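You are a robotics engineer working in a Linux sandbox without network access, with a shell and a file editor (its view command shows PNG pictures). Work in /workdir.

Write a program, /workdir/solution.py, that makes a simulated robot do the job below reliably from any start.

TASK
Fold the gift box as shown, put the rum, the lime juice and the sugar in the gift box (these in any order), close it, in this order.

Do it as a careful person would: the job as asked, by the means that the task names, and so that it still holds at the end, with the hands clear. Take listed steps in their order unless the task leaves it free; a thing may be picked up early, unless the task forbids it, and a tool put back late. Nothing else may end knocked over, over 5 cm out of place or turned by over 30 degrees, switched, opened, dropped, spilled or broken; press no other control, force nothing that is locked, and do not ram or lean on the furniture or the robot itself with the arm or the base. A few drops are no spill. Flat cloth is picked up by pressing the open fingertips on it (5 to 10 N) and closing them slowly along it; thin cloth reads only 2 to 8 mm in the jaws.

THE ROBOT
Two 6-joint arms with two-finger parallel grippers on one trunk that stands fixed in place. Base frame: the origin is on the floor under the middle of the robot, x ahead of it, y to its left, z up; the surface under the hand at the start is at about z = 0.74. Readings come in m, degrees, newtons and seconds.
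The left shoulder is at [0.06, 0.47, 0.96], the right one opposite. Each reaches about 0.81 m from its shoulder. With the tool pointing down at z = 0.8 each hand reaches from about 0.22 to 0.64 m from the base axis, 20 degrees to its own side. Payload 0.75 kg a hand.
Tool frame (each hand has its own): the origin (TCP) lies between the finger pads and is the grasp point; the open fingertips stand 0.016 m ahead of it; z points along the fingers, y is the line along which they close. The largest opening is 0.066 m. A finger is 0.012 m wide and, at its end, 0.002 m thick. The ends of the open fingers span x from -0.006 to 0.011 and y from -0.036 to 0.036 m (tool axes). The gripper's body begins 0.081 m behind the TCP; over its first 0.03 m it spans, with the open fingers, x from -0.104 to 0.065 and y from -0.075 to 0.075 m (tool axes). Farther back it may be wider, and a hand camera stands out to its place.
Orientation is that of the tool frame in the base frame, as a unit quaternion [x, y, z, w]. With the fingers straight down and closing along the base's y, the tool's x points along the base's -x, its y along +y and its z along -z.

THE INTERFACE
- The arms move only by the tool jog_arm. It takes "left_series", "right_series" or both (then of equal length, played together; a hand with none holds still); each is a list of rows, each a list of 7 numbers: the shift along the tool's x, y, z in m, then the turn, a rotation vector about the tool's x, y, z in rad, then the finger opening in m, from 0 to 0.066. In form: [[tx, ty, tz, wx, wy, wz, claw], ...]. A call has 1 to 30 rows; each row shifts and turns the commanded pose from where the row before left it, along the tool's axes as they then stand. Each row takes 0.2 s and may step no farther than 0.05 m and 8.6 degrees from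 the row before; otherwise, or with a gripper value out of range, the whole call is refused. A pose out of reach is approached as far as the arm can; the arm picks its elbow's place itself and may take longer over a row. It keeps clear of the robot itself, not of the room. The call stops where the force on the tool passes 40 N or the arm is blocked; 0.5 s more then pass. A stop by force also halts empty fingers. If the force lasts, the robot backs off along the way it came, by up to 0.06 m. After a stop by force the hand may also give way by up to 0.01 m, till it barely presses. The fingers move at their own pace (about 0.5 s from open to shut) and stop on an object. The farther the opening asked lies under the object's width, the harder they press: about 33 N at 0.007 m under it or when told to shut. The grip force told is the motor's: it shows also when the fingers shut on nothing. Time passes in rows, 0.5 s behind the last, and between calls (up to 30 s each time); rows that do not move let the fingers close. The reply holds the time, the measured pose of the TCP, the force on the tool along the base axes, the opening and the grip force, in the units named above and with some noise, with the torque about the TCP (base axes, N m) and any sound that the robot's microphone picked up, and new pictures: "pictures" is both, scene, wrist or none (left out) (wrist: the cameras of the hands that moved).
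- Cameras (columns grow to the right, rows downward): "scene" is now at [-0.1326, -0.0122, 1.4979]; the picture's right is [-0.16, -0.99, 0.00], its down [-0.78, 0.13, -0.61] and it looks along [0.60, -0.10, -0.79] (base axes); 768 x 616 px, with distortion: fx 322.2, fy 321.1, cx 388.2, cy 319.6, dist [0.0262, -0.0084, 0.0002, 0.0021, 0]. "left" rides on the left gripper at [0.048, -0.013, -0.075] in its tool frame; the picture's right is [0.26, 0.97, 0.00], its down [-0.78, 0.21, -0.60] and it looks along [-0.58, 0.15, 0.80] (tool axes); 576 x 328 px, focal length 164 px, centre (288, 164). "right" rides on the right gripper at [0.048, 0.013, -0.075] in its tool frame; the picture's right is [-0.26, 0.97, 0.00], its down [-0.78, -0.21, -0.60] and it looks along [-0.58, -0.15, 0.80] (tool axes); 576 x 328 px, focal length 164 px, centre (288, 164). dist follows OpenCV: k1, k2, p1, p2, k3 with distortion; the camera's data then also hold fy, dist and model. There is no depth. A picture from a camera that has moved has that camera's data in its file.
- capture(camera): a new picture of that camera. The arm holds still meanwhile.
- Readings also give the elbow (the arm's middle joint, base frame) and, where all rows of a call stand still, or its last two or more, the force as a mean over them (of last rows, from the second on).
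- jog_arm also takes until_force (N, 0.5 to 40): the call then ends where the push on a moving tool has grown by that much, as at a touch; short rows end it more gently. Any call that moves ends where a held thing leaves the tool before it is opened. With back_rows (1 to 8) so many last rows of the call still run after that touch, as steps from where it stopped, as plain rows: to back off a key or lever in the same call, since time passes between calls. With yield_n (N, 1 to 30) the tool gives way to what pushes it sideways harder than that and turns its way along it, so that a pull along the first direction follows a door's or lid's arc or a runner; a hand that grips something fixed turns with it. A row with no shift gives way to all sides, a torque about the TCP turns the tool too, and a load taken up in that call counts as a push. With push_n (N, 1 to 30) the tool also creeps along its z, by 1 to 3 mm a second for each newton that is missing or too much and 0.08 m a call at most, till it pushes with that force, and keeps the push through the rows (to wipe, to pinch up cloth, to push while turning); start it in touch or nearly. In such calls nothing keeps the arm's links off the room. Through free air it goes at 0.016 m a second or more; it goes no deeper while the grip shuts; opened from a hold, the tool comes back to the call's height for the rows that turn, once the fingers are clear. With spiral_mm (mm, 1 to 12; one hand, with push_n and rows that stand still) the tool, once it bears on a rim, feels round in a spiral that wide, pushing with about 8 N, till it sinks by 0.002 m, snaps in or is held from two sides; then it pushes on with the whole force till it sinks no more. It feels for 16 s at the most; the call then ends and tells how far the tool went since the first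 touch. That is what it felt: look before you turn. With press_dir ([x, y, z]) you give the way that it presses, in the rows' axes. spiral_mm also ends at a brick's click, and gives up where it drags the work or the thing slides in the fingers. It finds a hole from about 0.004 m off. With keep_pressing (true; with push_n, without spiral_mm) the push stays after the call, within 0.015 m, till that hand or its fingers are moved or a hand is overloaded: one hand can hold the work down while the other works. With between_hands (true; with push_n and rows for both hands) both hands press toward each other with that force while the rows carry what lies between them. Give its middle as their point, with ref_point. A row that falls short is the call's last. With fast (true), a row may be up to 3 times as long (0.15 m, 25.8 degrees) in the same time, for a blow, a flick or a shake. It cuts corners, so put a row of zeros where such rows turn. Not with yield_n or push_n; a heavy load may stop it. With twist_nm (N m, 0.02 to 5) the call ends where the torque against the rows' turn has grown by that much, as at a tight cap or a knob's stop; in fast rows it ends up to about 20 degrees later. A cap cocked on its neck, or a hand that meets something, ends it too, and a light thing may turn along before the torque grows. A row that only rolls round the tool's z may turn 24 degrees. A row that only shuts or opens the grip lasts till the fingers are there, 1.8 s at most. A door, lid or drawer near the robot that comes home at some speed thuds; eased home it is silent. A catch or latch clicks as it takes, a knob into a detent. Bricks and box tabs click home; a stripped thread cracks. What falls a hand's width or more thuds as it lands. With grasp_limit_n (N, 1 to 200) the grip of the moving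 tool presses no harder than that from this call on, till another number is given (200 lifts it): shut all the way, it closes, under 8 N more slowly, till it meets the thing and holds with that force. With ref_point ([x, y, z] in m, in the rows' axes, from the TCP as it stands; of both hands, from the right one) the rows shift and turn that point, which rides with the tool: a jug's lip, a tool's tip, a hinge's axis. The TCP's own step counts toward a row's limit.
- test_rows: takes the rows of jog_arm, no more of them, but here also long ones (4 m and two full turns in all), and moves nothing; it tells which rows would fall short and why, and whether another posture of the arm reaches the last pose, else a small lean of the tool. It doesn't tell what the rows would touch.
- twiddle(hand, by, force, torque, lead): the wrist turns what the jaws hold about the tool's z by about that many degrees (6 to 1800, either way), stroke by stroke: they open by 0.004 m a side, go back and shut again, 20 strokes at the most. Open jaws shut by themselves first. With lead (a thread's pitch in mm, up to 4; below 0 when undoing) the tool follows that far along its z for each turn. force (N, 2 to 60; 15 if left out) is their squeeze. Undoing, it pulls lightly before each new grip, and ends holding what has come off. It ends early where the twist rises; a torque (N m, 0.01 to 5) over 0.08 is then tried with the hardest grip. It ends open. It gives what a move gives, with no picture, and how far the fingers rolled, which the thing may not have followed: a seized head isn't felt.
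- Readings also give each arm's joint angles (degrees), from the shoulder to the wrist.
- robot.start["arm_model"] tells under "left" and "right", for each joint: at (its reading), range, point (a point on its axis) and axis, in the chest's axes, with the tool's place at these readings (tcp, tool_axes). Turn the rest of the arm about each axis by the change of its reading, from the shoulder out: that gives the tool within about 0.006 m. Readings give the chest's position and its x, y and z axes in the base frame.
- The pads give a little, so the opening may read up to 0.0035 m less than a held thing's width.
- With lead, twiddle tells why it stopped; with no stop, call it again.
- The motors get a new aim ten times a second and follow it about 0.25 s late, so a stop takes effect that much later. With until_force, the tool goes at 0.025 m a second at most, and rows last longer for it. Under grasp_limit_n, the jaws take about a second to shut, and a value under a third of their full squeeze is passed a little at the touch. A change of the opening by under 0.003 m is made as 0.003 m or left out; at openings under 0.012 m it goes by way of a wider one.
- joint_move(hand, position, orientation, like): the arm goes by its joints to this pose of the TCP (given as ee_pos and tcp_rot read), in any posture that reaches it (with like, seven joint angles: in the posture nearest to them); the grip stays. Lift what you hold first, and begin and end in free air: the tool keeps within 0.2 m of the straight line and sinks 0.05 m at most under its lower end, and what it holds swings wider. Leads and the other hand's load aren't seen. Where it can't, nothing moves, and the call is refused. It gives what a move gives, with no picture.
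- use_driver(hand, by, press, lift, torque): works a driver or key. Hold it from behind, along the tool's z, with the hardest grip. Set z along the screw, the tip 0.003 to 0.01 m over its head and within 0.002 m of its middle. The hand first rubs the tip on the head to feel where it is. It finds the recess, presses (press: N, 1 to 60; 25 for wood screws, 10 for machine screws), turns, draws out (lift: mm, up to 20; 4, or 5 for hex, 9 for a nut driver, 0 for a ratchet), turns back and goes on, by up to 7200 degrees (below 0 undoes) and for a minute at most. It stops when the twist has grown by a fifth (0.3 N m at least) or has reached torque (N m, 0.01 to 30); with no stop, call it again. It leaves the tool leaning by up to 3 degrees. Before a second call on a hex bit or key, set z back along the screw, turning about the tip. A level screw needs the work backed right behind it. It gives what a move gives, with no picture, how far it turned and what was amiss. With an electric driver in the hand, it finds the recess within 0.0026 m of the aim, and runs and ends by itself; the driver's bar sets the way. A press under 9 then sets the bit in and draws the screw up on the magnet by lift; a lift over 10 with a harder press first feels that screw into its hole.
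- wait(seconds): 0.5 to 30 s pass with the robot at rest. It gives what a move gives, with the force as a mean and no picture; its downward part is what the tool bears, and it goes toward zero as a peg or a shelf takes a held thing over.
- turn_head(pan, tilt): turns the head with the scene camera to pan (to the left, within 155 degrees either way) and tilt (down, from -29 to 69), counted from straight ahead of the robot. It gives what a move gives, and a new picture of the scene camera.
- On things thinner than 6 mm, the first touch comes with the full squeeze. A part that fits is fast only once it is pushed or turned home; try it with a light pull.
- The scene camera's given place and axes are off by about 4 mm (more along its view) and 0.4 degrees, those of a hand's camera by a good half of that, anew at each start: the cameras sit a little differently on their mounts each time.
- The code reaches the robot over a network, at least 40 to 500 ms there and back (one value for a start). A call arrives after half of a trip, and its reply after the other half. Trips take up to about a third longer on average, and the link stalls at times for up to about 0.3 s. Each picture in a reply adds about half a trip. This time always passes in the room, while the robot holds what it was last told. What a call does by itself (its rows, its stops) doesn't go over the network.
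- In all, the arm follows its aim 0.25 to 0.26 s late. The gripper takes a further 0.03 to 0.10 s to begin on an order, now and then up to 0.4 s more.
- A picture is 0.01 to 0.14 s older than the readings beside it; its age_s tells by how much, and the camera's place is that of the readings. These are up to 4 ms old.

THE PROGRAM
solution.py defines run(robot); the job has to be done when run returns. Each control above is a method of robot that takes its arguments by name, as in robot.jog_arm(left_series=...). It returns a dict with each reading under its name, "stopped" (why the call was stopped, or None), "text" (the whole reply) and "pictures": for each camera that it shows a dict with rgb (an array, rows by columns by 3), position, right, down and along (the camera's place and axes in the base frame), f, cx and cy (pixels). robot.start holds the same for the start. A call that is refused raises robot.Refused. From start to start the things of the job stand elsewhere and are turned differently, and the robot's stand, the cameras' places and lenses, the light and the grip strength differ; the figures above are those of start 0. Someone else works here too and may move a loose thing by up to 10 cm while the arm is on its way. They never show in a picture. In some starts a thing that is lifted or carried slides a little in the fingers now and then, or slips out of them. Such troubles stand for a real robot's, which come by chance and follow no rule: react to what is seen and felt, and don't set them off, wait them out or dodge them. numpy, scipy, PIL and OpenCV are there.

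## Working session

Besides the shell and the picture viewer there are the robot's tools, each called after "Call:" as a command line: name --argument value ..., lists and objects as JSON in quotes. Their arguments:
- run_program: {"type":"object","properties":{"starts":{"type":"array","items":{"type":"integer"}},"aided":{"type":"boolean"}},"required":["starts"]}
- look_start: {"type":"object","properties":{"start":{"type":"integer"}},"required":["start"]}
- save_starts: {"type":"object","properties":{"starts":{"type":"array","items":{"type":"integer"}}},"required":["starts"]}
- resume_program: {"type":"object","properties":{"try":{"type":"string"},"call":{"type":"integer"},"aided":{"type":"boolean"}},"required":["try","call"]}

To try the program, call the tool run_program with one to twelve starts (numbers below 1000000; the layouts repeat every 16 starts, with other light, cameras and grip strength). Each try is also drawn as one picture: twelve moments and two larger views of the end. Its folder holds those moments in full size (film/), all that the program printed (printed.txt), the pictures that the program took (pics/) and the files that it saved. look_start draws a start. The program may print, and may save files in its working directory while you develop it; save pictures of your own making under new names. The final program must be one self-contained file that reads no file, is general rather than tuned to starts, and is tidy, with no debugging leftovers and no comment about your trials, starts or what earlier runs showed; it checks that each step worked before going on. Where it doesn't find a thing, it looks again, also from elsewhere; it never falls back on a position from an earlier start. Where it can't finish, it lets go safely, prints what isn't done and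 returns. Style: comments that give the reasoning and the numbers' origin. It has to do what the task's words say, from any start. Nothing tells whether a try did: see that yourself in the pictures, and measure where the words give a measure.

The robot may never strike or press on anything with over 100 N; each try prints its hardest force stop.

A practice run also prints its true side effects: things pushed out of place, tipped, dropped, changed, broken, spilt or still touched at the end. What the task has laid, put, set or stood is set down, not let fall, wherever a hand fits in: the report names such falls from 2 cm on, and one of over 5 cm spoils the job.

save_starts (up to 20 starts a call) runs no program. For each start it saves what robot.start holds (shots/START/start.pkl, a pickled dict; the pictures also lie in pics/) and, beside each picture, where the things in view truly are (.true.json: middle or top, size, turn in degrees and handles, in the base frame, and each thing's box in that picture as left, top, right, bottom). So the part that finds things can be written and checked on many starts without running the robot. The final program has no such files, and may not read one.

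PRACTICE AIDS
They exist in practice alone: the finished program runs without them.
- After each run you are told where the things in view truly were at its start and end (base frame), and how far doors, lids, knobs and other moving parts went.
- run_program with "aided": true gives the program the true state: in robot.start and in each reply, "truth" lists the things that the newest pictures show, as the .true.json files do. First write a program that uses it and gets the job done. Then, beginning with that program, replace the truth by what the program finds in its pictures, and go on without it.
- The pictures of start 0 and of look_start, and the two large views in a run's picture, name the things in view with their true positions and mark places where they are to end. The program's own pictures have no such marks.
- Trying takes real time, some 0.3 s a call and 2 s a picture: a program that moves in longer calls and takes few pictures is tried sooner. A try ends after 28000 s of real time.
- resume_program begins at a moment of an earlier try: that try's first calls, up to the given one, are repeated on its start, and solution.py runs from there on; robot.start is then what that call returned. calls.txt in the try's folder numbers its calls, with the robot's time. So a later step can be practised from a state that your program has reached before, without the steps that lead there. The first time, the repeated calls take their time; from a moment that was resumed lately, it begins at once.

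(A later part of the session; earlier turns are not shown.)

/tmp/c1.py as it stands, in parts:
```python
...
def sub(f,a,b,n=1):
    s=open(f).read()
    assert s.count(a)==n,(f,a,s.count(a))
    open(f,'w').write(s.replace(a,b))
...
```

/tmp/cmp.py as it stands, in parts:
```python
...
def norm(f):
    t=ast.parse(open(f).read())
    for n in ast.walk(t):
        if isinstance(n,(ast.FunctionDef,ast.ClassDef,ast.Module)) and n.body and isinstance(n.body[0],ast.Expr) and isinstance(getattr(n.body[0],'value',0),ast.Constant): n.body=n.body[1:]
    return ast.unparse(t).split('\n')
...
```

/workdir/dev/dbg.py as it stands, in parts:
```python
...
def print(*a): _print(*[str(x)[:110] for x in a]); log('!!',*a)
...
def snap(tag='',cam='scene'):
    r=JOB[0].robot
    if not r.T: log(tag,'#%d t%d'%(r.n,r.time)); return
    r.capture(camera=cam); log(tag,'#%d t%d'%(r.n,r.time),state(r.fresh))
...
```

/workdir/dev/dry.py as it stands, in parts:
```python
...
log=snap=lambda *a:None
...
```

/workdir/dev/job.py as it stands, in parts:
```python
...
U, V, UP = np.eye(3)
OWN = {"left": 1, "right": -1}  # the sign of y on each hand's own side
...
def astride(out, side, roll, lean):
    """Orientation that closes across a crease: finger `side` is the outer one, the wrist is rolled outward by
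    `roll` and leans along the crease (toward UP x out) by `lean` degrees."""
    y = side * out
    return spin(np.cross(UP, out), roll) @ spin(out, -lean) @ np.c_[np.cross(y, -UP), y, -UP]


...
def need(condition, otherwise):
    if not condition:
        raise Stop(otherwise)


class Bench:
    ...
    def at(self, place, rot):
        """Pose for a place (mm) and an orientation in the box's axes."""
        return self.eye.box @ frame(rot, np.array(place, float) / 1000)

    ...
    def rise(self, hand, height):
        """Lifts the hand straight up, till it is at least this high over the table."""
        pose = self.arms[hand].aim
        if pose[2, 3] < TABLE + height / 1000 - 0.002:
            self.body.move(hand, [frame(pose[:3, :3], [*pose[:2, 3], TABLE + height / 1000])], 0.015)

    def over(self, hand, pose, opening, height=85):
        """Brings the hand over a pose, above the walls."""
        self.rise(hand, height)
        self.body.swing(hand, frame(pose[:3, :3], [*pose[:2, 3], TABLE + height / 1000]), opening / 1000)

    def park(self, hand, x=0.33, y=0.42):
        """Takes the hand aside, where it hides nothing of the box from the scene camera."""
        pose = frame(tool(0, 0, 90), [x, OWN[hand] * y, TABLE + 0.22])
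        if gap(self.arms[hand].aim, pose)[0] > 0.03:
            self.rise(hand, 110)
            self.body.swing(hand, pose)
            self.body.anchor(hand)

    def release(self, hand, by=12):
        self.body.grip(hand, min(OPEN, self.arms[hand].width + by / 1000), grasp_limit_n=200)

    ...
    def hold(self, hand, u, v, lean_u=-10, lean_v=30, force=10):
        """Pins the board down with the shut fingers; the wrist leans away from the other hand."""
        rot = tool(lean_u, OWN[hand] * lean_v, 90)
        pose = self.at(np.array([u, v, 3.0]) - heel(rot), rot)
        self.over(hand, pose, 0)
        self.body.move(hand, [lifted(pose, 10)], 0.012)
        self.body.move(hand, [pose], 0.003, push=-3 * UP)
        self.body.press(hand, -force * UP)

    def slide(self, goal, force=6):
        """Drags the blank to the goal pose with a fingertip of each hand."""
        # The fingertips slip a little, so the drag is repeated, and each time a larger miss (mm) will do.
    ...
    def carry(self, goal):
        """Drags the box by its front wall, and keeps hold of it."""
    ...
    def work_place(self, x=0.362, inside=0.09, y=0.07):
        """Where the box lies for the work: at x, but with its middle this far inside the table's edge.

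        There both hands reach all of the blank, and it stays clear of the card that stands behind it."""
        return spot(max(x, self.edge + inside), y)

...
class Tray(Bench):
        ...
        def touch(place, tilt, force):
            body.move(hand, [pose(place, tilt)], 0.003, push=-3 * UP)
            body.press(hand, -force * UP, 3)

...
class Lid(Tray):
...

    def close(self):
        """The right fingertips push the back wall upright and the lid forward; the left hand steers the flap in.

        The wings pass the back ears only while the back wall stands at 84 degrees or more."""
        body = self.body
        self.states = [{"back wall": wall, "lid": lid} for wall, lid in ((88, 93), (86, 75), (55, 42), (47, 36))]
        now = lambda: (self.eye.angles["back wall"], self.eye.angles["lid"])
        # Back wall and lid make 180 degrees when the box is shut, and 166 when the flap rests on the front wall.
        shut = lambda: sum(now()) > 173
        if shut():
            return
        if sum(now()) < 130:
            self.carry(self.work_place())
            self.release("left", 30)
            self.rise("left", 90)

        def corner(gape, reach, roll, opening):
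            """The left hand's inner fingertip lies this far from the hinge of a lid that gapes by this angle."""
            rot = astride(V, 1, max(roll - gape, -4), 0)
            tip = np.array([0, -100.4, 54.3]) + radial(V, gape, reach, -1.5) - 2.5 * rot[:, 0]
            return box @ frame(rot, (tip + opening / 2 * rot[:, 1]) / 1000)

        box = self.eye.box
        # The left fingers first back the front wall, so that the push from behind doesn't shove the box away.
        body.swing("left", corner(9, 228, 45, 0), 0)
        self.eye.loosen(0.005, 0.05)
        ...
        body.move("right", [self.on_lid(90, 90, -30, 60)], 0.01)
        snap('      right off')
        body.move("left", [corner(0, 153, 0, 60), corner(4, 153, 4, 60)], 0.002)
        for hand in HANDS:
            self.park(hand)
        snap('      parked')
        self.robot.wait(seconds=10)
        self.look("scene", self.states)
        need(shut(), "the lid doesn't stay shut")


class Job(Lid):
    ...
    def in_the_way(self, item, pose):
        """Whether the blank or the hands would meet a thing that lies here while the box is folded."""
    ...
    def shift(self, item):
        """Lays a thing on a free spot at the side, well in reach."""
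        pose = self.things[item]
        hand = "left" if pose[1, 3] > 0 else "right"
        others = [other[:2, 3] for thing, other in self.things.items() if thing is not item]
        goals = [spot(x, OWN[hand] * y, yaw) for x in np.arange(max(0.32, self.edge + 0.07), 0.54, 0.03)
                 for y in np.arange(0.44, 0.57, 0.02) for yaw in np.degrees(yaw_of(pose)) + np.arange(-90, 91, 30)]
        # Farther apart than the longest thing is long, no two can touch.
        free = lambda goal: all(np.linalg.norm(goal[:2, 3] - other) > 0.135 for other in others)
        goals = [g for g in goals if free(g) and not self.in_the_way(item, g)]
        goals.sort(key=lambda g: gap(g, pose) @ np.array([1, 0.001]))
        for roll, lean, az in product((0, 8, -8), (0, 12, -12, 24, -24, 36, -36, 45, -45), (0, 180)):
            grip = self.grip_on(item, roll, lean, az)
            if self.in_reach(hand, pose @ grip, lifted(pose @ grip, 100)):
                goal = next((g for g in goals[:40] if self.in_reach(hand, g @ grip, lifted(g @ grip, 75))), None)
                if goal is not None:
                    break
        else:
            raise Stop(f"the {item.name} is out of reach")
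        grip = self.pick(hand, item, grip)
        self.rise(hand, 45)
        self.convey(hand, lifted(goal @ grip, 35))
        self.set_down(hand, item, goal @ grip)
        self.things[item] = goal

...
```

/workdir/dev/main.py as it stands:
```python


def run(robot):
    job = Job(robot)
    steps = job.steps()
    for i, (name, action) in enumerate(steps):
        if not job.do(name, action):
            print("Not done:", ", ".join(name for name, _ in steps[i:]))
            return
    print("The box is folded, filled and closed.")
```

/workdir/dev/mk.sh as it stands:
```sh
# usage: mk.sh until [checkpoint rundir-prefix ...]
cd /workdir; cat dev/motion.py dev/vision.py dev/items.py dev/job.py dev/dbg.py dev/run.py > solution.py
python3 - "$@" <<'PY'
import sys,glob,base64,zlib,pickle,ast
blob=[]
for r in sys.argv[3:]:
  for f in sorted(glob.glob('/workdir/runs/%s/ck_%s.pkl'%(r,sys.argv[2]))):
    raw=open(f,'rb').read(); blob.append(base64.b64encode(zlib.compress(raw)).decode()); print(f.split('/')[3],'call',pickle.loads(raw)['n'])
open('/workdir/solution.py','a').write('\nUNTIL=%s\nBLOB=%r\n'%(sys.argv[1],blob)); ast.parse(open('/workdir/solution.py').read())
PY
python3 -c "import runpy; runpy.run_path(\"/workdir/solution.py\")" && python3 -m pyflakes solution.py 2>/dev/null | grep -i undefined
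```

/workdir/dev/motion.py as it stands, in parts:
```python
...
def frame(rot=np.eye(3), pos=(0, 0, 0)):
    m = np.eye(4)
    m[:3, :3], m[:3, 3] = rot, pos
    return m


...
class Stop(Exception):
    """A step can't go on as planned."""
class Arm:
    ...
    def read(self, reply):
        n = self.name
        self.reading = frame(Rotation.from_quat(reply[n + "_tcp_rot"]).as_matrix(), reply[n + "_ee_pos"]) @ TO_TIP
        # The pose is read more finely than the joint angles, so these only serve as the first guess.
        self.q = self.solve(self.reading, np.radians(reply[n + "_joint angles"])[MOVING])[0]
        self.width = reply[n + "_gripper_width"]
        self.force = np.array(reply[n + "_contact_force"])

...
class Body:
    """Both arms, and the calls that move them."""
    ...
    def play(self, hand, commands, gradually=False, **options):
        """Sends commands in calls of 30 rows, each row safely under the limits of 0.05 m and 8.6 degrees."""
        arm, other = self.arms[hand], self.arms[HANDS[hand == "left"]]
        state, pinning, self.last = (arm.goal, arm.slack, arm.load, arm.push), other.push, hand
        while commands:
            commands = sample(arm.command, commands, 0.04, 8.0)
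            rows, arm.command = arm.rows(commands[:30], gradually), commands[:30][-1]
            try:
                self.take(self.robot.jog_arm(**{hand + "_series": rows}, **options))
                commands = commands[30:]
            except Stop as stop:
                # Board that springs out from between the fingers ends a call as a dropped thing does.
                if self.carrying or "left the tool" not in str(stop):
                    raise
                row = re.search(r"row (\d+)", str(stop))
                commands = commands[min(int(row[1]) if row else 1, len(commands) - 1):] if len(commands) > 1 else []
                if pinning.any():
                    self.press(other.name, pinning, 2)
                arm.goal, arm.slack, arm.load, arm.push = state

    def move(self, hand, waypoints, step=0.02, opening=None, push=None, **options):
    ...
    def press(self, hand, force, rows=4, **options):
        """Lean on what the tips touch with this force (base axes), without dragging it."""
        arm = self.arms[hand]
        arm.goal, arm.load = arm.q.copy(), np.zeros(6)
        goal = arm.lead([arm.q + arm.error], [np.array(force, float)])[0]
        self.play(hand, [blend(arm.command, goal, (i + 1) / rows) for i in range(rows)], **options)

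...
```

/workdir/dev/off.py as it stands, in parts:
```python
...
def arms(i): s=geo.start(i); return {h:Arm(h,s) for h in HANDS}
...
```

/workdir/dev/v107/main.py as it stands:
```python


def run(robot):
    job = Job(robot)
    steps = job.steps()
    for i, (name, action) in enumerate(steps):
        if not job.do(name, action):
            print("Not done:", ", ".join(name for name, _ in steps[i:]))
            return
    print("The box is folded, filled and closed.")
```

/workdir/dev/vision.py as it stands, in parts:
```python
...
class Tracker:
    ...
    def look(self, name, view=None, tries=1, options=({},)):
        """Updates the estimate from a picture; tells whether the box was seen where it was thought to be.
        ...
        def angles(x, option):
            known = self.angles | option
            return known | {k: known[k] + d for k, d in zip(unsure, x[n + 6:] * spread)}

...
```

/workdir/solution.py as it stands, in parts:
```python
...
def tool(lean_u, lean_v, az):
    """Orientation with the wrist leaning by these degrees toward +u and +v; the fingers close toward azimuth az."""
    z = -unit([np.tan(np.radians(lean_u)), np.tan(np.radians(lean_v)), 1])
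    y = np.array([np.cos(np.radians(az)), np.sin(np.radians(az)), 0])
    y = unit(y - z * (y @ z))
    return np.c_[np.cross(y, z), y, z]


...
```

```bash
cd /workdir; mkdir -p dev/v110 && cp dev/motion.py dev/vision.py dev/items.py dev/job.py dev/v110/; cat > /tmp/c6.py <<'E'
exec(open('/tmp/c1.py').read())
sub(J,'''    def close(self):
''','''    def lid_shut(self):
        """From above, a gaping lid hardly changes the outline; so the left camera looks at the box from the front.

        Back wall and lid make 180 degrees when the box is shut, and 166 when the flap rests on the front wall."""
        self.over("left", self.at([0, 190, 0], astride(V, 1, 45, 0)), 66)
        self.look("left", self.states[:2])
        snap('      checked', "left"); log('        ', self.eye.angles["back wall"], self.eye.angles["lid"])
        self.park("left")
        return self.eye.angles["back wall"] + self.eye.angles["lid"] > 173

    def close(self):
''')
sub(J,'''        # Back wall and lid make 180 degrees when the box is shut, and 166 when the flap rests on the front wall.
        shut = lambda: sum(now()) > 173
        if shut():
            return
        if sum(now()) < 130:
            self.carry(self.work_place())
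            self.release("left", 30)
            self.rise("left", 90)
''','''        if sum(now()) < 130:
            self.carry(self.work_place())
            self.release("left", 30)
            self.rise("left", 90)
        elif self.lid_shut():
            return
''')
sub(J,'need(shut(), "the lid doesn\'t stay shut")','need(sum(now()) > 130 and self.lid_shut(), "the lid doesn\'t stay shut")')
sub(J,'''        # Farther apart than the longest thing is long, no two can touch.
        free = lambda goal: all(np.linalg.norm(goal[:2, 3] - other) > 0.135 for other in others)
        goals = [g for g in goals if free(g) and not self.in_the_way(item, g)]''','''        # Farther apart than the longest thing is long, no two can touch; 12 mm allow for the miss in setting down.
        free = lambda goal: all(np.linalg.norm(goal[:2, 3] - other) > 0.135 for other in others)
        goals = [g for g in goals if free(g) and not self.in_the_way(item, frame(pos=-OWN[hand] * 0.012 * V) @ g)]''')
sub(J,'''        self.body.press(hand, -force * UP)

''','''        self.body.press(hand, -force * UP)
        log('      pin', hand, force, self.arms[hand].force, float(np.linalg.norm(self.arms[hand].force)))

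''')
sub(M,'''                    self.press(other.name, pinning, 2)
''','''                    self.press(other.name, pinning, 2)
                    log('      repin', other.force, float(np.linalg.norm(other.force)))
''')
E
python3 /tmp/c6.py; sh dev/mk.sh 22; python3 dev/dry.py 9 2 2>&1 | grep -E "close|clear|\["| tail -4;  python3 dev/dry.py 0 1 2 3 4 5 6 7 8 9 10 11 12 13 14 15 2>&1 | grep -E "^\[|out of reach|in the way" | tr '\n' ' '; sh dev/mk.sh 22 22 '107_start112' '107_start115'
cat >> solution.py <<'E'
TRIES=4
_tog=Body.together; CUT=[0]
def cut(self,**k):
    CUT[0]+=1; _tog(self,**k)
    if CUT[0] in (1,4): raise Stop('cut short on purpose')
Body.together=cut
E
```

```text
put in the sugar           hands 306 table 91 plate 60 -card -435 straight 52 J5 39 limit 13[set_down:905/load:1019] lid 46 
put in the rum             hands 301 table 91 plate 59 -card -522 straight 68 J5 42 limit 22[set_down:905/load:1019] lid 88 
close the box              hands 79 table 41 plate 41 -card -451 straight 61 J5 33 limit 18[take_front:212/carry:218] lid -10[close:807] 
['s', 'l', 'r']
['l', 'r'] ['s', 'l', 'r'] ['s', 'l', 'r'] ['s', 'l'] ['s', 'l', 'r'] ['s', 'l', 'r'] ['s', 'l', 'r'] ['s', 'r', 'l'] ['s', 'l'] ['s', 'r'] ['s', 'l'] ['s'] ['s', 'l', 'r'] ['s', 'l', 'r'] ['s', 'l', 'r'] ['l', 'r'] 107_start112 call 691
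107_start115 call 713
```

Call:
resume_program --try "107_start112" --call 691 --aided true

```text
start 112: the program ran to its end; ended at 1714 s after 201 calls; force stops 0; side effects: none; picture: runs/111_start112/film.png
truly, at the start (base frame, m): gift box middle [0.375, -0.069, 0.741], turned -167.0 degrees; rum middle [0.313, 0.324, 0.751], turned 140.0 degrees; gift box inside top [0.375, -0.071, 0.743], turned -167.0 degrees; lime juice middle [0.274, -0.44, 0.75], turned -178.0 degrees; sugar middle [0.512, -0.509, 0.751], turned -35.0 degrees; gift box right lid wing middle [0.324, -0.332, 0.741], turned to 0.0 degrees (shut 90.0, open 0.0); gift box lid middle [0.429, -0.305, 0.741], turned to 0.0 degrees (shut 90.0, open 0.0); gift box lid flap middle [0.454, -0.415, 0.741], turned to 0.0 degrees (shut 90.0, open 0.0); gift box right front ear middle [0.232, 0.023, 0.741], turned to -0.0 degrees (shut 90.0, open 0.0); gift box front wall middle [0.347, 0.051, 0.741], turned to -0.0 degrees (shut 90.0, open 0.0); gift box wall top middle [0.34, 0.08, 0.741], turned to -0.0 degrees (shut 90.0, open 0.0); gift box inner wall middle [0.334, 0.108, 0.741], turned to -0.0 degrees (shut 90.0, open 0.0); gift box right side middle [0.259, -0.096, 0.741], turned to 0.0 degrees (shut 90.0, open 0.0); gift box right back ear middle [0.287, -0.215, 0.741], turned to 0.0 degrees (shut 90.0, open 0.0); gift box left lid wing middle [0.535, -0.284, 0.741], turned to 0.0 degrees (shut 90.0, open 0.0); gift box back wall middle [0.402, -0.19, 0.741], turned to -0.0 degrees (shut 90.0, open 0.0)
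truly, at the end (base frame, m): gift box wall top middle [0.366, 0.163, 0.795], turned to 81.8 degrees (shut 90.0, open 0.0); gift box front wall middle [0.366, 0.167, 0.768], turned to 89.5 degrees (shut 90.0, open 0.0); gift box inner wall middle [0.366, 0.16, 0.769], turned to 97.3 degrees (shut 90.0, open 0.0); gift box lid middle [0.367, 0.063, 0.791], turned to 93.6 degrees (shut 90.0, open 0.0); gift box right side middle [0.275, 0.07, 0.768], turned to 90.5 degrees (shut 90.0, open 0.0); gift box right lid wing middle [0.281, 0.066, 0.77], turned to 94.3 degrees (shut 90.0, open 0.0); gift box left side middle [0.458, 0.07, 0.768], turned to 89.6 degrees (shut 90.0, open 0.0); gift box back wall middle [0.367, -0.028, 0.768], turned to 88.4 degrees (shut 90.0, open 0.0)
truly, parts that move: gift box right lid wing turns from 90 (shut) to 0 (open) degrees: 0 at the start, 0 to 164 on the way, 94.3 at the end; gift box lid turns from 90 (shut) to 0 (open) degrees: 0 at the start, -2.7 to 93.7 on the way, 93.6 at the end; gift box lid flap turns from 90 (shut) to 0 (open) degrees: 0 at the start, -10.6 to 147.1 on the way, 86.3 at the end; gift box right front ear turns from 90 (shut) to 0 (open) degrees: -0 at the start, -78.8 to 161.9 on the way, 89.6 at the end; gift box front wall turns from 90 (shut) to 0 (open) degrees: -0 at the start, -0.1 to 90.5 on the way, 89.5 at the end; gift box wall top turns from 90 (shut) to 0 (open) degrees: -0 at the start, -0 to 97.4 on the way, 81.8 at the end; gift box inner wall turns from 90 (shut) to 0 (open) degrees: -0 at the start, -0 to 109.6 on the way, 97.3 at the end; gift box right side turns from 90 (shut) to 0 (open) degrees: 0 at the start, 0 to 161.4 on the way, 90.5 at the end
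close the box: cut short on purpose
close the box: cut short on purpose
close the box: the lid doesn't stay shut
close the box: the lid doesn't stay shut
GAVE UP 22 close the box
```

```bash
cd /workdir; grep -E "look|checked|!!|^ +[0-9]" runs/111_start112/log.txt | cut -c1-190; ls runs/111_start112/pics | grep left.png | tail -50 | tr '\n' ' '
```

```text
      look #694 left 41 47 0.4 True err [3.  1.2] 0.2 | FW90 WT82 IW97 fFE90 fBE99 nBE99 fS89 nS91 fW96 nW95 BW46 box(361 -20 741 y89 t0) rum(344 21 754 y-91 t0) lime(334 -63 753 y-103 t0) s
      look #702 left 98 102 0.7 True err [-0.1 -0.4] -0.7 | box(360 72 741 y1 t0) rum(400 90 754 y-179 t0) lime(316 98 753 y169 t0) sugar(353 19 754 y2 t0) | est/true 
      look #705 right 70 70 0.4 True err [-0.7 -1. ] -0.4 | LID38 sugar(353 18 754 y2 t0) | est/true 
!! close the box: cut short on purpose
      look #725 scene 380 409 1.9 True err [0.2 1.8] -0.6 | LID41 BW49 box(360 72 741 y1 t0) rum(400 90 754 y-180 t0) | est/true 
      look #727 left 47 51 0.1 True err [0.3 1.4] -0.5 |  | est/true fBE 100/94
      look #734 left 95 100 0.5 True err [-0.1 -1. ] -0.6 | box(362 70 741 y0 t0) rum(402 86 754 y-180 t0) lime(318 95 753 y169 t0) sugar(355 16 754 y1 t0) | est/true fBE 100/94
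      look #737 right 75 76 0.6 True err [-1.8 -0.6] -0.2 | box(362 69 741 y0 t0) rum(403 86 754 y179 t0) sugar(355 15 754 y1 t0) | est/true fBE 100/94
!! close the box: cut short on purpose
      look #764 scene 360 385 1.6 True err [-0.5  2.2] -0.4 | FL81 LID46 BW51 box(362 73 741 y0 t0) rum(402 90 754 y-180 t0) lime(318 99 753 y169 t0) sugar(354 19 754 y2 t0) | est/true 
      look #766 left 46 47 0.2 True err [-1.   1.6] -0.3 | fBE94 | est/true fBE 100/94 nBE 100/94
      look #773 left 99 102 0.9 True err [-1.5  0.1] -0.1 | box(366 69 741 y0 t0) rum(406 86 754 y-180 t0) lime(321 92 753 y170 t0) sugar(359 13 754 y2 t0) | est/true fBE 100/94 nBE 100/94
      look #776 right 77 77 0.5 True err [-2.  -0.1] 0.4 |  | est/true fBE 100/94 nBE 100/94
      look #813 scene 298 334 0.8 True  |  | est/true FL 80/86
      look #815 left 151 155 1.6 True  |  | est/true LID 82/94
      checked #816 t1598 
         89.4 81.7
!! close the box: the lid doesn't stay shut
      look #829 scene 303 335 0.7 True  |  | est/true 
      look #831 left 150 155 1.2 True  |  | est/true LID 79/94
      checked #832 t1619 
         89.6 79.1
      look #837 left 126 129 1.3 True  |  | est/true LID 85/94
      look #840 right 193 198 1.1 True  |  | est/true LID 87/94
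      look #877 scene 298 335 1.0 True  |  | est/true FL 80/86
      look #879 left 150 157 1.5 True  |  | est/true LID 83/94
      checked #880 t1699 
         89.8 82.6
!! close the box: the lid doesn't stay shut
!! GAVE UP 22 close the box
755_left.png 763_left.png 775_left.png 788_left.png 795_left.png 807_left.png 810_left.png 813_left.png 827_left.png 834_left.png 846_left.png 849_left.png 852_left.png 855_left.png 858_left.png 861_left.png 876_left.png 877_left.png 892_left.png 893_left.png 898_left.png 910_left.png 913_left.png 916_left.png 919_left.png 922_left.png 925_left.png 940_left.png 941_left.png 
```

```bash
cd /workdir; python3 - <<'E'
from PIL import Image,ImageDraw
p='runs/111_start112/pics/'
W=Image.new('RGB',(1152,656))
for i,n in enumerate(['876_left','861_left','898_left','763_left']):
    im=Image.open(p+n+'.png').convert('RGB'); ImageDraw.Draw(im).text((4,4),n,fill='red'); W.paste(im,(i%2*576,i//2*328))
W.save('/tmp/a.png')
E
```

```text
(no output)
```

View /tmp/a.png

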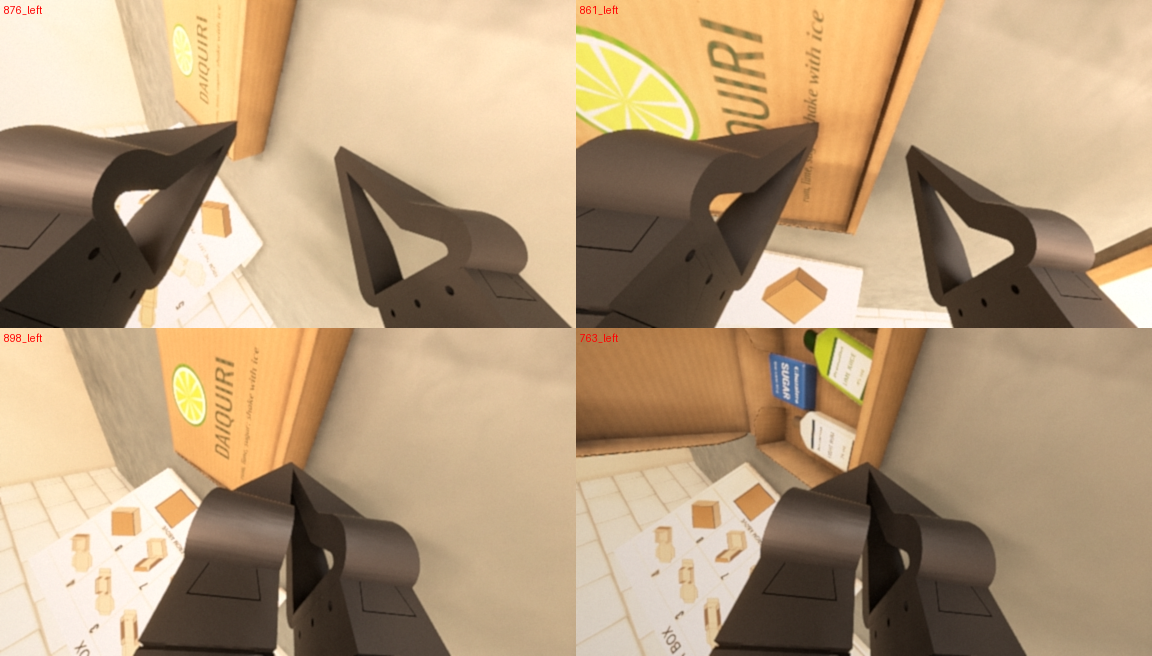

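```bash
cd /workdir; python3 - <<'E'
exec(open('/tmp/c1.py').read())
sub(J,'self.over("left", self.at([0, 190, 0], astride(V, 1, 45, 0)), 66)','self.over("left", self.at([0, 195, 0], tool(0, 10, -15)), 66, 110)')
sub(J,"so the left camera looks at the box from the front.","seen from the front, both its corners stand out.")
E
sh dev/mk.sh 22; python3 dev/dry.py 9 2 2>&1 | grep -E "close" | tail -4; sh dev/mk.sh 22 22 '107_start112' '107_start115'
cat >> solution.py <<'E'
TRIES=3
_tog=Body.together; CUT=[0]
def cut(self,**k):
    CUT[0]+=1; _tog(self,**k)
    if CUT[0] in (5,): raise Stop('cut short on purpose')
Body.together=cut
E
```

```text
close the box              hands 79 table 41 plate 17 -card -427 straight 66 J5 31 limit 20[take_front:212/carry:218] lid -10[close:807] 
close the box              hands 79 table 41 plate 41 -card -451 straight 61 J5 33 limit 18[take_front:212/carry:218] lid -10[close:807] 
107_start112 call 691
107_start115 call 713
```

Call:
resume_program --try "107_start112" --call 691 --aided true

```text
start 112: the program ran to its end; ended at 1555 s after 101 calls; force stops 0; side effects: none; picture: runs/112_start112/film.png
truly, at the start (base frame, m): gift box middle [0.375, -0.069, 0.741], turned -167.0 degrees; rum middle [0.313, 0.324, 0.751], turned 140.0 degrees; gift box inside top [0.375, -0.071, 0.743], turned -167.0 degrees; lime juice middle [0.274, -0.44, 0.75], turned -178.0 degrees; sugar middle [0.512, -0.509, 0.751], turned -35.0 degrees; gift box right lid wing middle [0.324, -0.332, 0.741], turned to 0.0 degrees (shut 90.0, open 0.0); gift box lid middle [0.429, -0.305, 0.741], turned to 0.0 degrees (shut 90.0, open 0.0); gift box lid flap middle [0.454, -0.415, 0.741], turned to 0.0 degrees (shut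 90.0, open 0.0); gift box right front ear middle [0.232, 0.023, 0.741], turned to -0.0 degrees (shut 90.0, open 0.0); gift box front wall middle [0.347, 0.051, 0.741], turned to -0.0 degrees (shut 90.0, open 0.0); gift box wall top middle [0.34, 0.08, 0.741], turned to -0.0 degrees (shut 90.0, open 0.0); gift box inner wall middle [0.334, 0.108, 0.741], turned to -0.0 degrees (shut 90.0, open 0.0); gift box right side middle [0.259, -0.096, 0.741], turned to 0.0 degrees (shut 90.0, open 0.0); gift box right back ear middle [0.287, -0.215, 0.741], turned to 0.0 degrees (shut 90.0, open 0.0); gift box left lid wing middle [0.535, -0.284, 0.741], turned to 0.0 degrees (shut 90.0, open 0.0); gift box back wall middle [0.402, -0.19, 0.741], turned to -0.0 degrees (shut 90.0, open 0.0)
truly, at the end (base frame, m): gift box wall top middle [0.363, 0.162, 0.795], turned to 81.5 degrees (shut 90.0, open 0.0); gift box front wall middle [0.363, 0.165, 0.768], turned to 89.5 degrees (shut 90.0, open 0.0); gift box inner wall middle [0.363, 0.158, 0.769], turned to 97.7 degrees (shut 90.0, open 0.0); gift box lid middle [0.363, 0.062, 0.793], turned to 93.1 degrees (shut 90.0, open 0.0); gift box right side middle [0.272, 0.069, 0.768], turned to 90.6 degrees (shut 90.0, open 0.0); gift box right lid wing middle [0.278, 0.065, 0.772], turned to 93.9 degrees (shut 90.0, open 0.0); gift box left side middle [0.455, 0.069, 0.768], turned to 89.5 degrees (shut 90.0, open 0.0); gift box back wall middle [0.363, -0.029, 0.768], turned to 87.9 degrees (shut 90.0, open 0.0)
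truly, parts that move: gift box right lid wing turns from 90 (shut) to 0 (open) degrees: 0 at the start, 0 to 94.6 on the way, 93.9 at the end; gift box lid turns from 90 (shut) to 0 (open) degrees: 0 at the start, 0 to 93.2 on the way, 93.1 at the end; gift box lid flap turns from 90 (shut) to 0 (open) degrees: 0 at the start, 0 to 124 on the way, 86.7 at the end; gift box right front ear turns from 90 (shut) to 0 (open) degrees: -0 at the start, -0 to -0 on the way, -0 at the end; gift box front wall turns from 90 (shut) to 0 (open) degrees: -0 at the start, -0 to 89.7 on the way, 89.5 at the end; gift box wall top turns from 90 (shut) to 0 (open) degrees: -0 at the start, -0 to 82.6 on the way, 81.5 at the end; gift box inner wall turns from 90 (shut) to 0 (open) degrees: -0 at the start, -0 to 98.5 on the way, 97.7 at the end; gift box right side turns from 90 (shut) to 0 (open) degrees: 0 at the start, 0 to 90.9 on the way, 90.6 at the end
close the box: cut short on purpose
```

```bash
cd /workdir; grep -E "look|checked|!!|^ +[0-9]" runs/112_start112/log.txt | cut -c1-150;  python3 - <<'E'
from PIL import Image,ImageDraw
import glob
fs=sorted(glob.glob('runs/112_start112/pics/*_left.png'))
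print([f[-12:-9] for f in fs[-24:]])
Image.open(fs[-1]).save('/tmp/a.png')
E
```

```text
      look #694 left 41 46 0.5 True err [3.5 1.3] 0.3 | FW90 WT82 IW97 fBE99 nBE99 fS89 nS91 fW96 nW95 LID38 BW46 box(361 -20 741 y89 t0) rum(344 21 7
      look #702 left 99 100 0.7 True err [-0.  -0.8] -0.6 | box(361 72 741 y1 t0) rum(401 89 754 y-179 t0) lime(317 97 753 y169 t0) sugar(355 17 754 y
      look #705 right 73 73 0.6 True err [-0.5 -0.1] 0.1 | box(361 71 741 y1 t0) lime(317 96 753 y169 t0) | est/true 
!! close the box: cut short on purpose
      look #737 scene 357 375 4.8 True err [-0.3  2. ] -0.1 | FL82 LID52 BW53 box(361 72 741 y1 t0) lime(317 97 753 y169 t0) sugar(354 17 754 y3 t0) |
      look #739 left 44 44 0.1 True err [-0.4  1.7] -0.2 | fBE89 nBE92 | est/true fBE 100/89 nBE 100/92
      look #746 left 101 103 0.6 True err [-0.4 -0.7] -0.3 | box(363 69 741 y0 t0) rum(404 85 754 y-180 t0) lime(319 93 753 y170 t0) sugar(356 14 754 
      look #749 right 88 88 0.4 True err [-1.2 -1.3] -0.1 |  | est/true fBE 100/89 nBE 100/92
      look #786 scene 250 285 0.9 True  |  | est/true FL 80/87
      look #788 left 246 250 1.9 True  |  | est/true LID 88/93
      checked #789 t1547 
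         89.3 87.7
['756', '764', '776', '779', '782', '785', '788', '801', '808', '820', '823', '826', '829', '832', '835', '850', '851']
```

View /tmp/a.png

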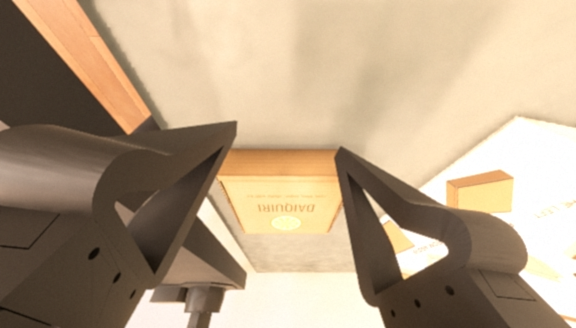

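```bash
cd /workdir; ls dev; wc -l dev/*.py; cat dev/final.sh; cat dev/mk.sh; cat /tmp/c1.py | head -40
```

```text
an1.py
an2.py
an3.py
an4.py
an5.py
an6.py
base0.py
bench.py
dbg.py
dry.py
exp.py
exp_old.py
fallback_v099.py
final.sh
final_v108.py
final_v110.py
geo.py
it0.py
it1.py
it2.py
items.py
job.py
job_old.py
job_v058.py
job_v075.py
job_v078.py
job_v089.py
job_v092.py
job_v094.py
job_v097b.py
job_v099.py
job_v102.py
kin0.py
main.py
mk.sh
motion.py
motion_old.py
off.py
pick.py
pr.sh
replay.py
run.py
sheet.py
v107
v110
vision.py
vision_v090.py
vision_v097.py
vision_v097b.py
     9 dev/an1.py
    30 dev/an2.py
    23 dev/an3.py
    19 dev/an4.py
    25 dev/an5.py
    20 dev/an6.py
    30 dev/base0.py
    13 dev/bench.py
   110 dev/dbg.py
    78 dev/dry.py
    67 dev/exp.py
   120 dev/exp_old.py
  1645 dev/fallback_v099.py
  1876 dev/final_v108.py
  1877 dev/final_v110.py
    33 dev/geo.py
    22 dev/it0.py
    17 dev/it1.py
     9 dev/it2.py
   127 dev/items.py
  1074 dev/job.py
   105 dev/job_old.py
   325 dev/job_v058.py
   470 dev/job_v075.py
   759 dev/job_v078.py
   817 dev/job_v089.py
   832 dev/job_v092.py
   877 dev/job_v094.py
   893 dev/job_v097b.py
   897 dev/job_v099.py
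   931 dev/job_v102.py
    21 dev/kin0.py
    10 dev/main.py
   320 dev/motion.py
   200 dev/motion_old.py
     9 dev/off.py
    17 dev/pick.py
    33 dev/replay.py
     3 dev/run.py
    19 dev/sheet.py
   389 dev/vision.py
   323 dev/vision_v090.py
   337 dev/vision_v097.py
   343 dev/vision_v097b.py
 16154 total
cd /workdir; cat dev/motion.py dev/vision.py dev/items.py dev/job.py dev/main.py | grep -v -E '^\s*(log|snap|note)\(' > solution.py
python3 -c "import runpy; runpy.run_path('/workdir/solution.py')" && python3 -m pyflakes solution.py; grep -n -E '\b(log|snap|note)\(' solution.py | grep -v np.log; wc solution.py
# usage: mk.sh until [checkpoint rundir-prefix ...]
cd /workdir; cat dev/motion.py dev/vision.py dev/items.py dev/job.py dev/dbg.py dev/run.py > solution.py
python3 - "$@" <<'PY'
import sys,glob,base64,zlib,pickle,ast
blob=[]
for r in sys.argv[3:]:
  for f in sorted(glob.glob('/workdir/runs/%s/ck_%s.pkl'%(r,sys.argv[2]))):
    raw=open(f,'rb').read(); blob.append(base64.b64encode(zlib.compress(raw)).decode()); print(f.split('/')[3],'call',pickle.loads(raw)['n'])
open('/workdir/solution.py','a').write('\nUNTIL=%s\nBLOB=%r\n'%(sys.argv[1],blob)); ast.parse(open('/workdir/solution.py').read())
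PY
python3 -c "import runpy; runpy.run_path(\"/workdir/solution.py\")" && python3 -m pyflakes solution.py 2>/dev/null | grep -i undefined
import sys
def sub(f,a,b,n=1):
    s=open(f).read()
    assert s.count(a)==n,(f,a,s.count(a))
    open(f,'w').write(s.replace(a,b))
M,Vi,I,J=('/workdir/dev/%s.py'%n for n in ('motion','vision','items','job'))
def before(f,a,text,n=1):
    """comment lines above the line that starts with a (indent taken from the file)"""
    lines=open(f).read().split('\n'); hits=[i for i,l in enumerate(lines) if l.lstrip().startswith(a)]
    assert len(hits)==n,(f,a,len(hits))
    i=hits[0]; pad=lines[i][:len(lines[i])-len(lines[i].lstrip())]
    lines[i:i]=[pad+'# '+t for t in text.split('\n')]; open(f,'w').write('\n'.join(lines))
def doc(f,a,text):
    """docstring under the def or class line that starts with a; replaces one that is there"""
    lines=open(f).read().split('\n'); hits=[i for i,l in enumerate(lines) if l.lstrip().startswith(a)]
    assert len(hits)==1,(f,a,len(hits))
    i=hits[0]; pad=lines[i][:len(lines[i])-len(lines[i].lstrip())]+'    '; j=i+1
    if lines[j].lstrip().startswith('"""'):
        while not (lines[j].rstrip().endswith('"""') and len(lines[j].strip())>3): j+=1
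        j+=1
    new=[(pad+t if t else '') for t in ('"""'+text+'"""').split('\n')]
    if a.startswith('class') and lines[j].strip(): new.append('')
    lines[i+1:j]=new; open(f,'w').write('\n'.join(lines))
```

```bash
cd /workdir; for f in motion vision items job main; do diff dev/v110/$f.py dev/$f.py; done
```

```text
255a256
>                     log('      repin', other.force, float(np.linalg.norm(other.force)))
178a179
>         log('      pin', hand, force, self.arms[hand].force, float(np.linalg.norm(self.arms[hand].force)))
746a748,757
>     def lid_shut(self):
>         """From above, a gaping lid hardly changes the outline; seen from the front, both its corners stand out.
> 
>         Back wall and lid make 180 degrees when the box is shut, and 166 when the flap rests on the front wall."""
>         self.over("left", self.at([0, 195, 0], tool(0, 10, -15)), 66, 110)
>         self.look("left", self.states[:2])
>         snap('      checked', "left"); log('        ', self.eye.angles["back wall"], self.eye.angles["lid"])
>         self.park("left")
>         return self.eye.angles["back wall"] + self.eye.angles["lid"] > 173
> 
754,757d764
<         # Back wall and lid make 180 degrees when the box is shut, and 166 when the flap rests on the front wall.
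<         shut = lambda: sum(now()) > 173
<         if shut():
<             return
761a769,770
>         elif self.lid_shut():
>             return
814c823
<         need(shut(), "the lid doesn't stay shut")
---
>         need(sum(now()) > 130 and self.lid_shut(), "the lid doesn't stay shut")
933c942
<         # Farther apart than the longest thing is long, no two can touch.
---
>         # Farther apart than the longest thing is long, no two can touch; 12 mm allow for the miss in setting down.
935c944
<         goals = [g for g in goals if free(g) and not self.in_the_way(item, g)]
---
>         goals = [g for g in goals if free(g) and not self.in_the_way(item, frame(pos=-OWN[hand] * 0.012 * V) @ g)]diff: dev/v110/main.py: No such file or directory
```

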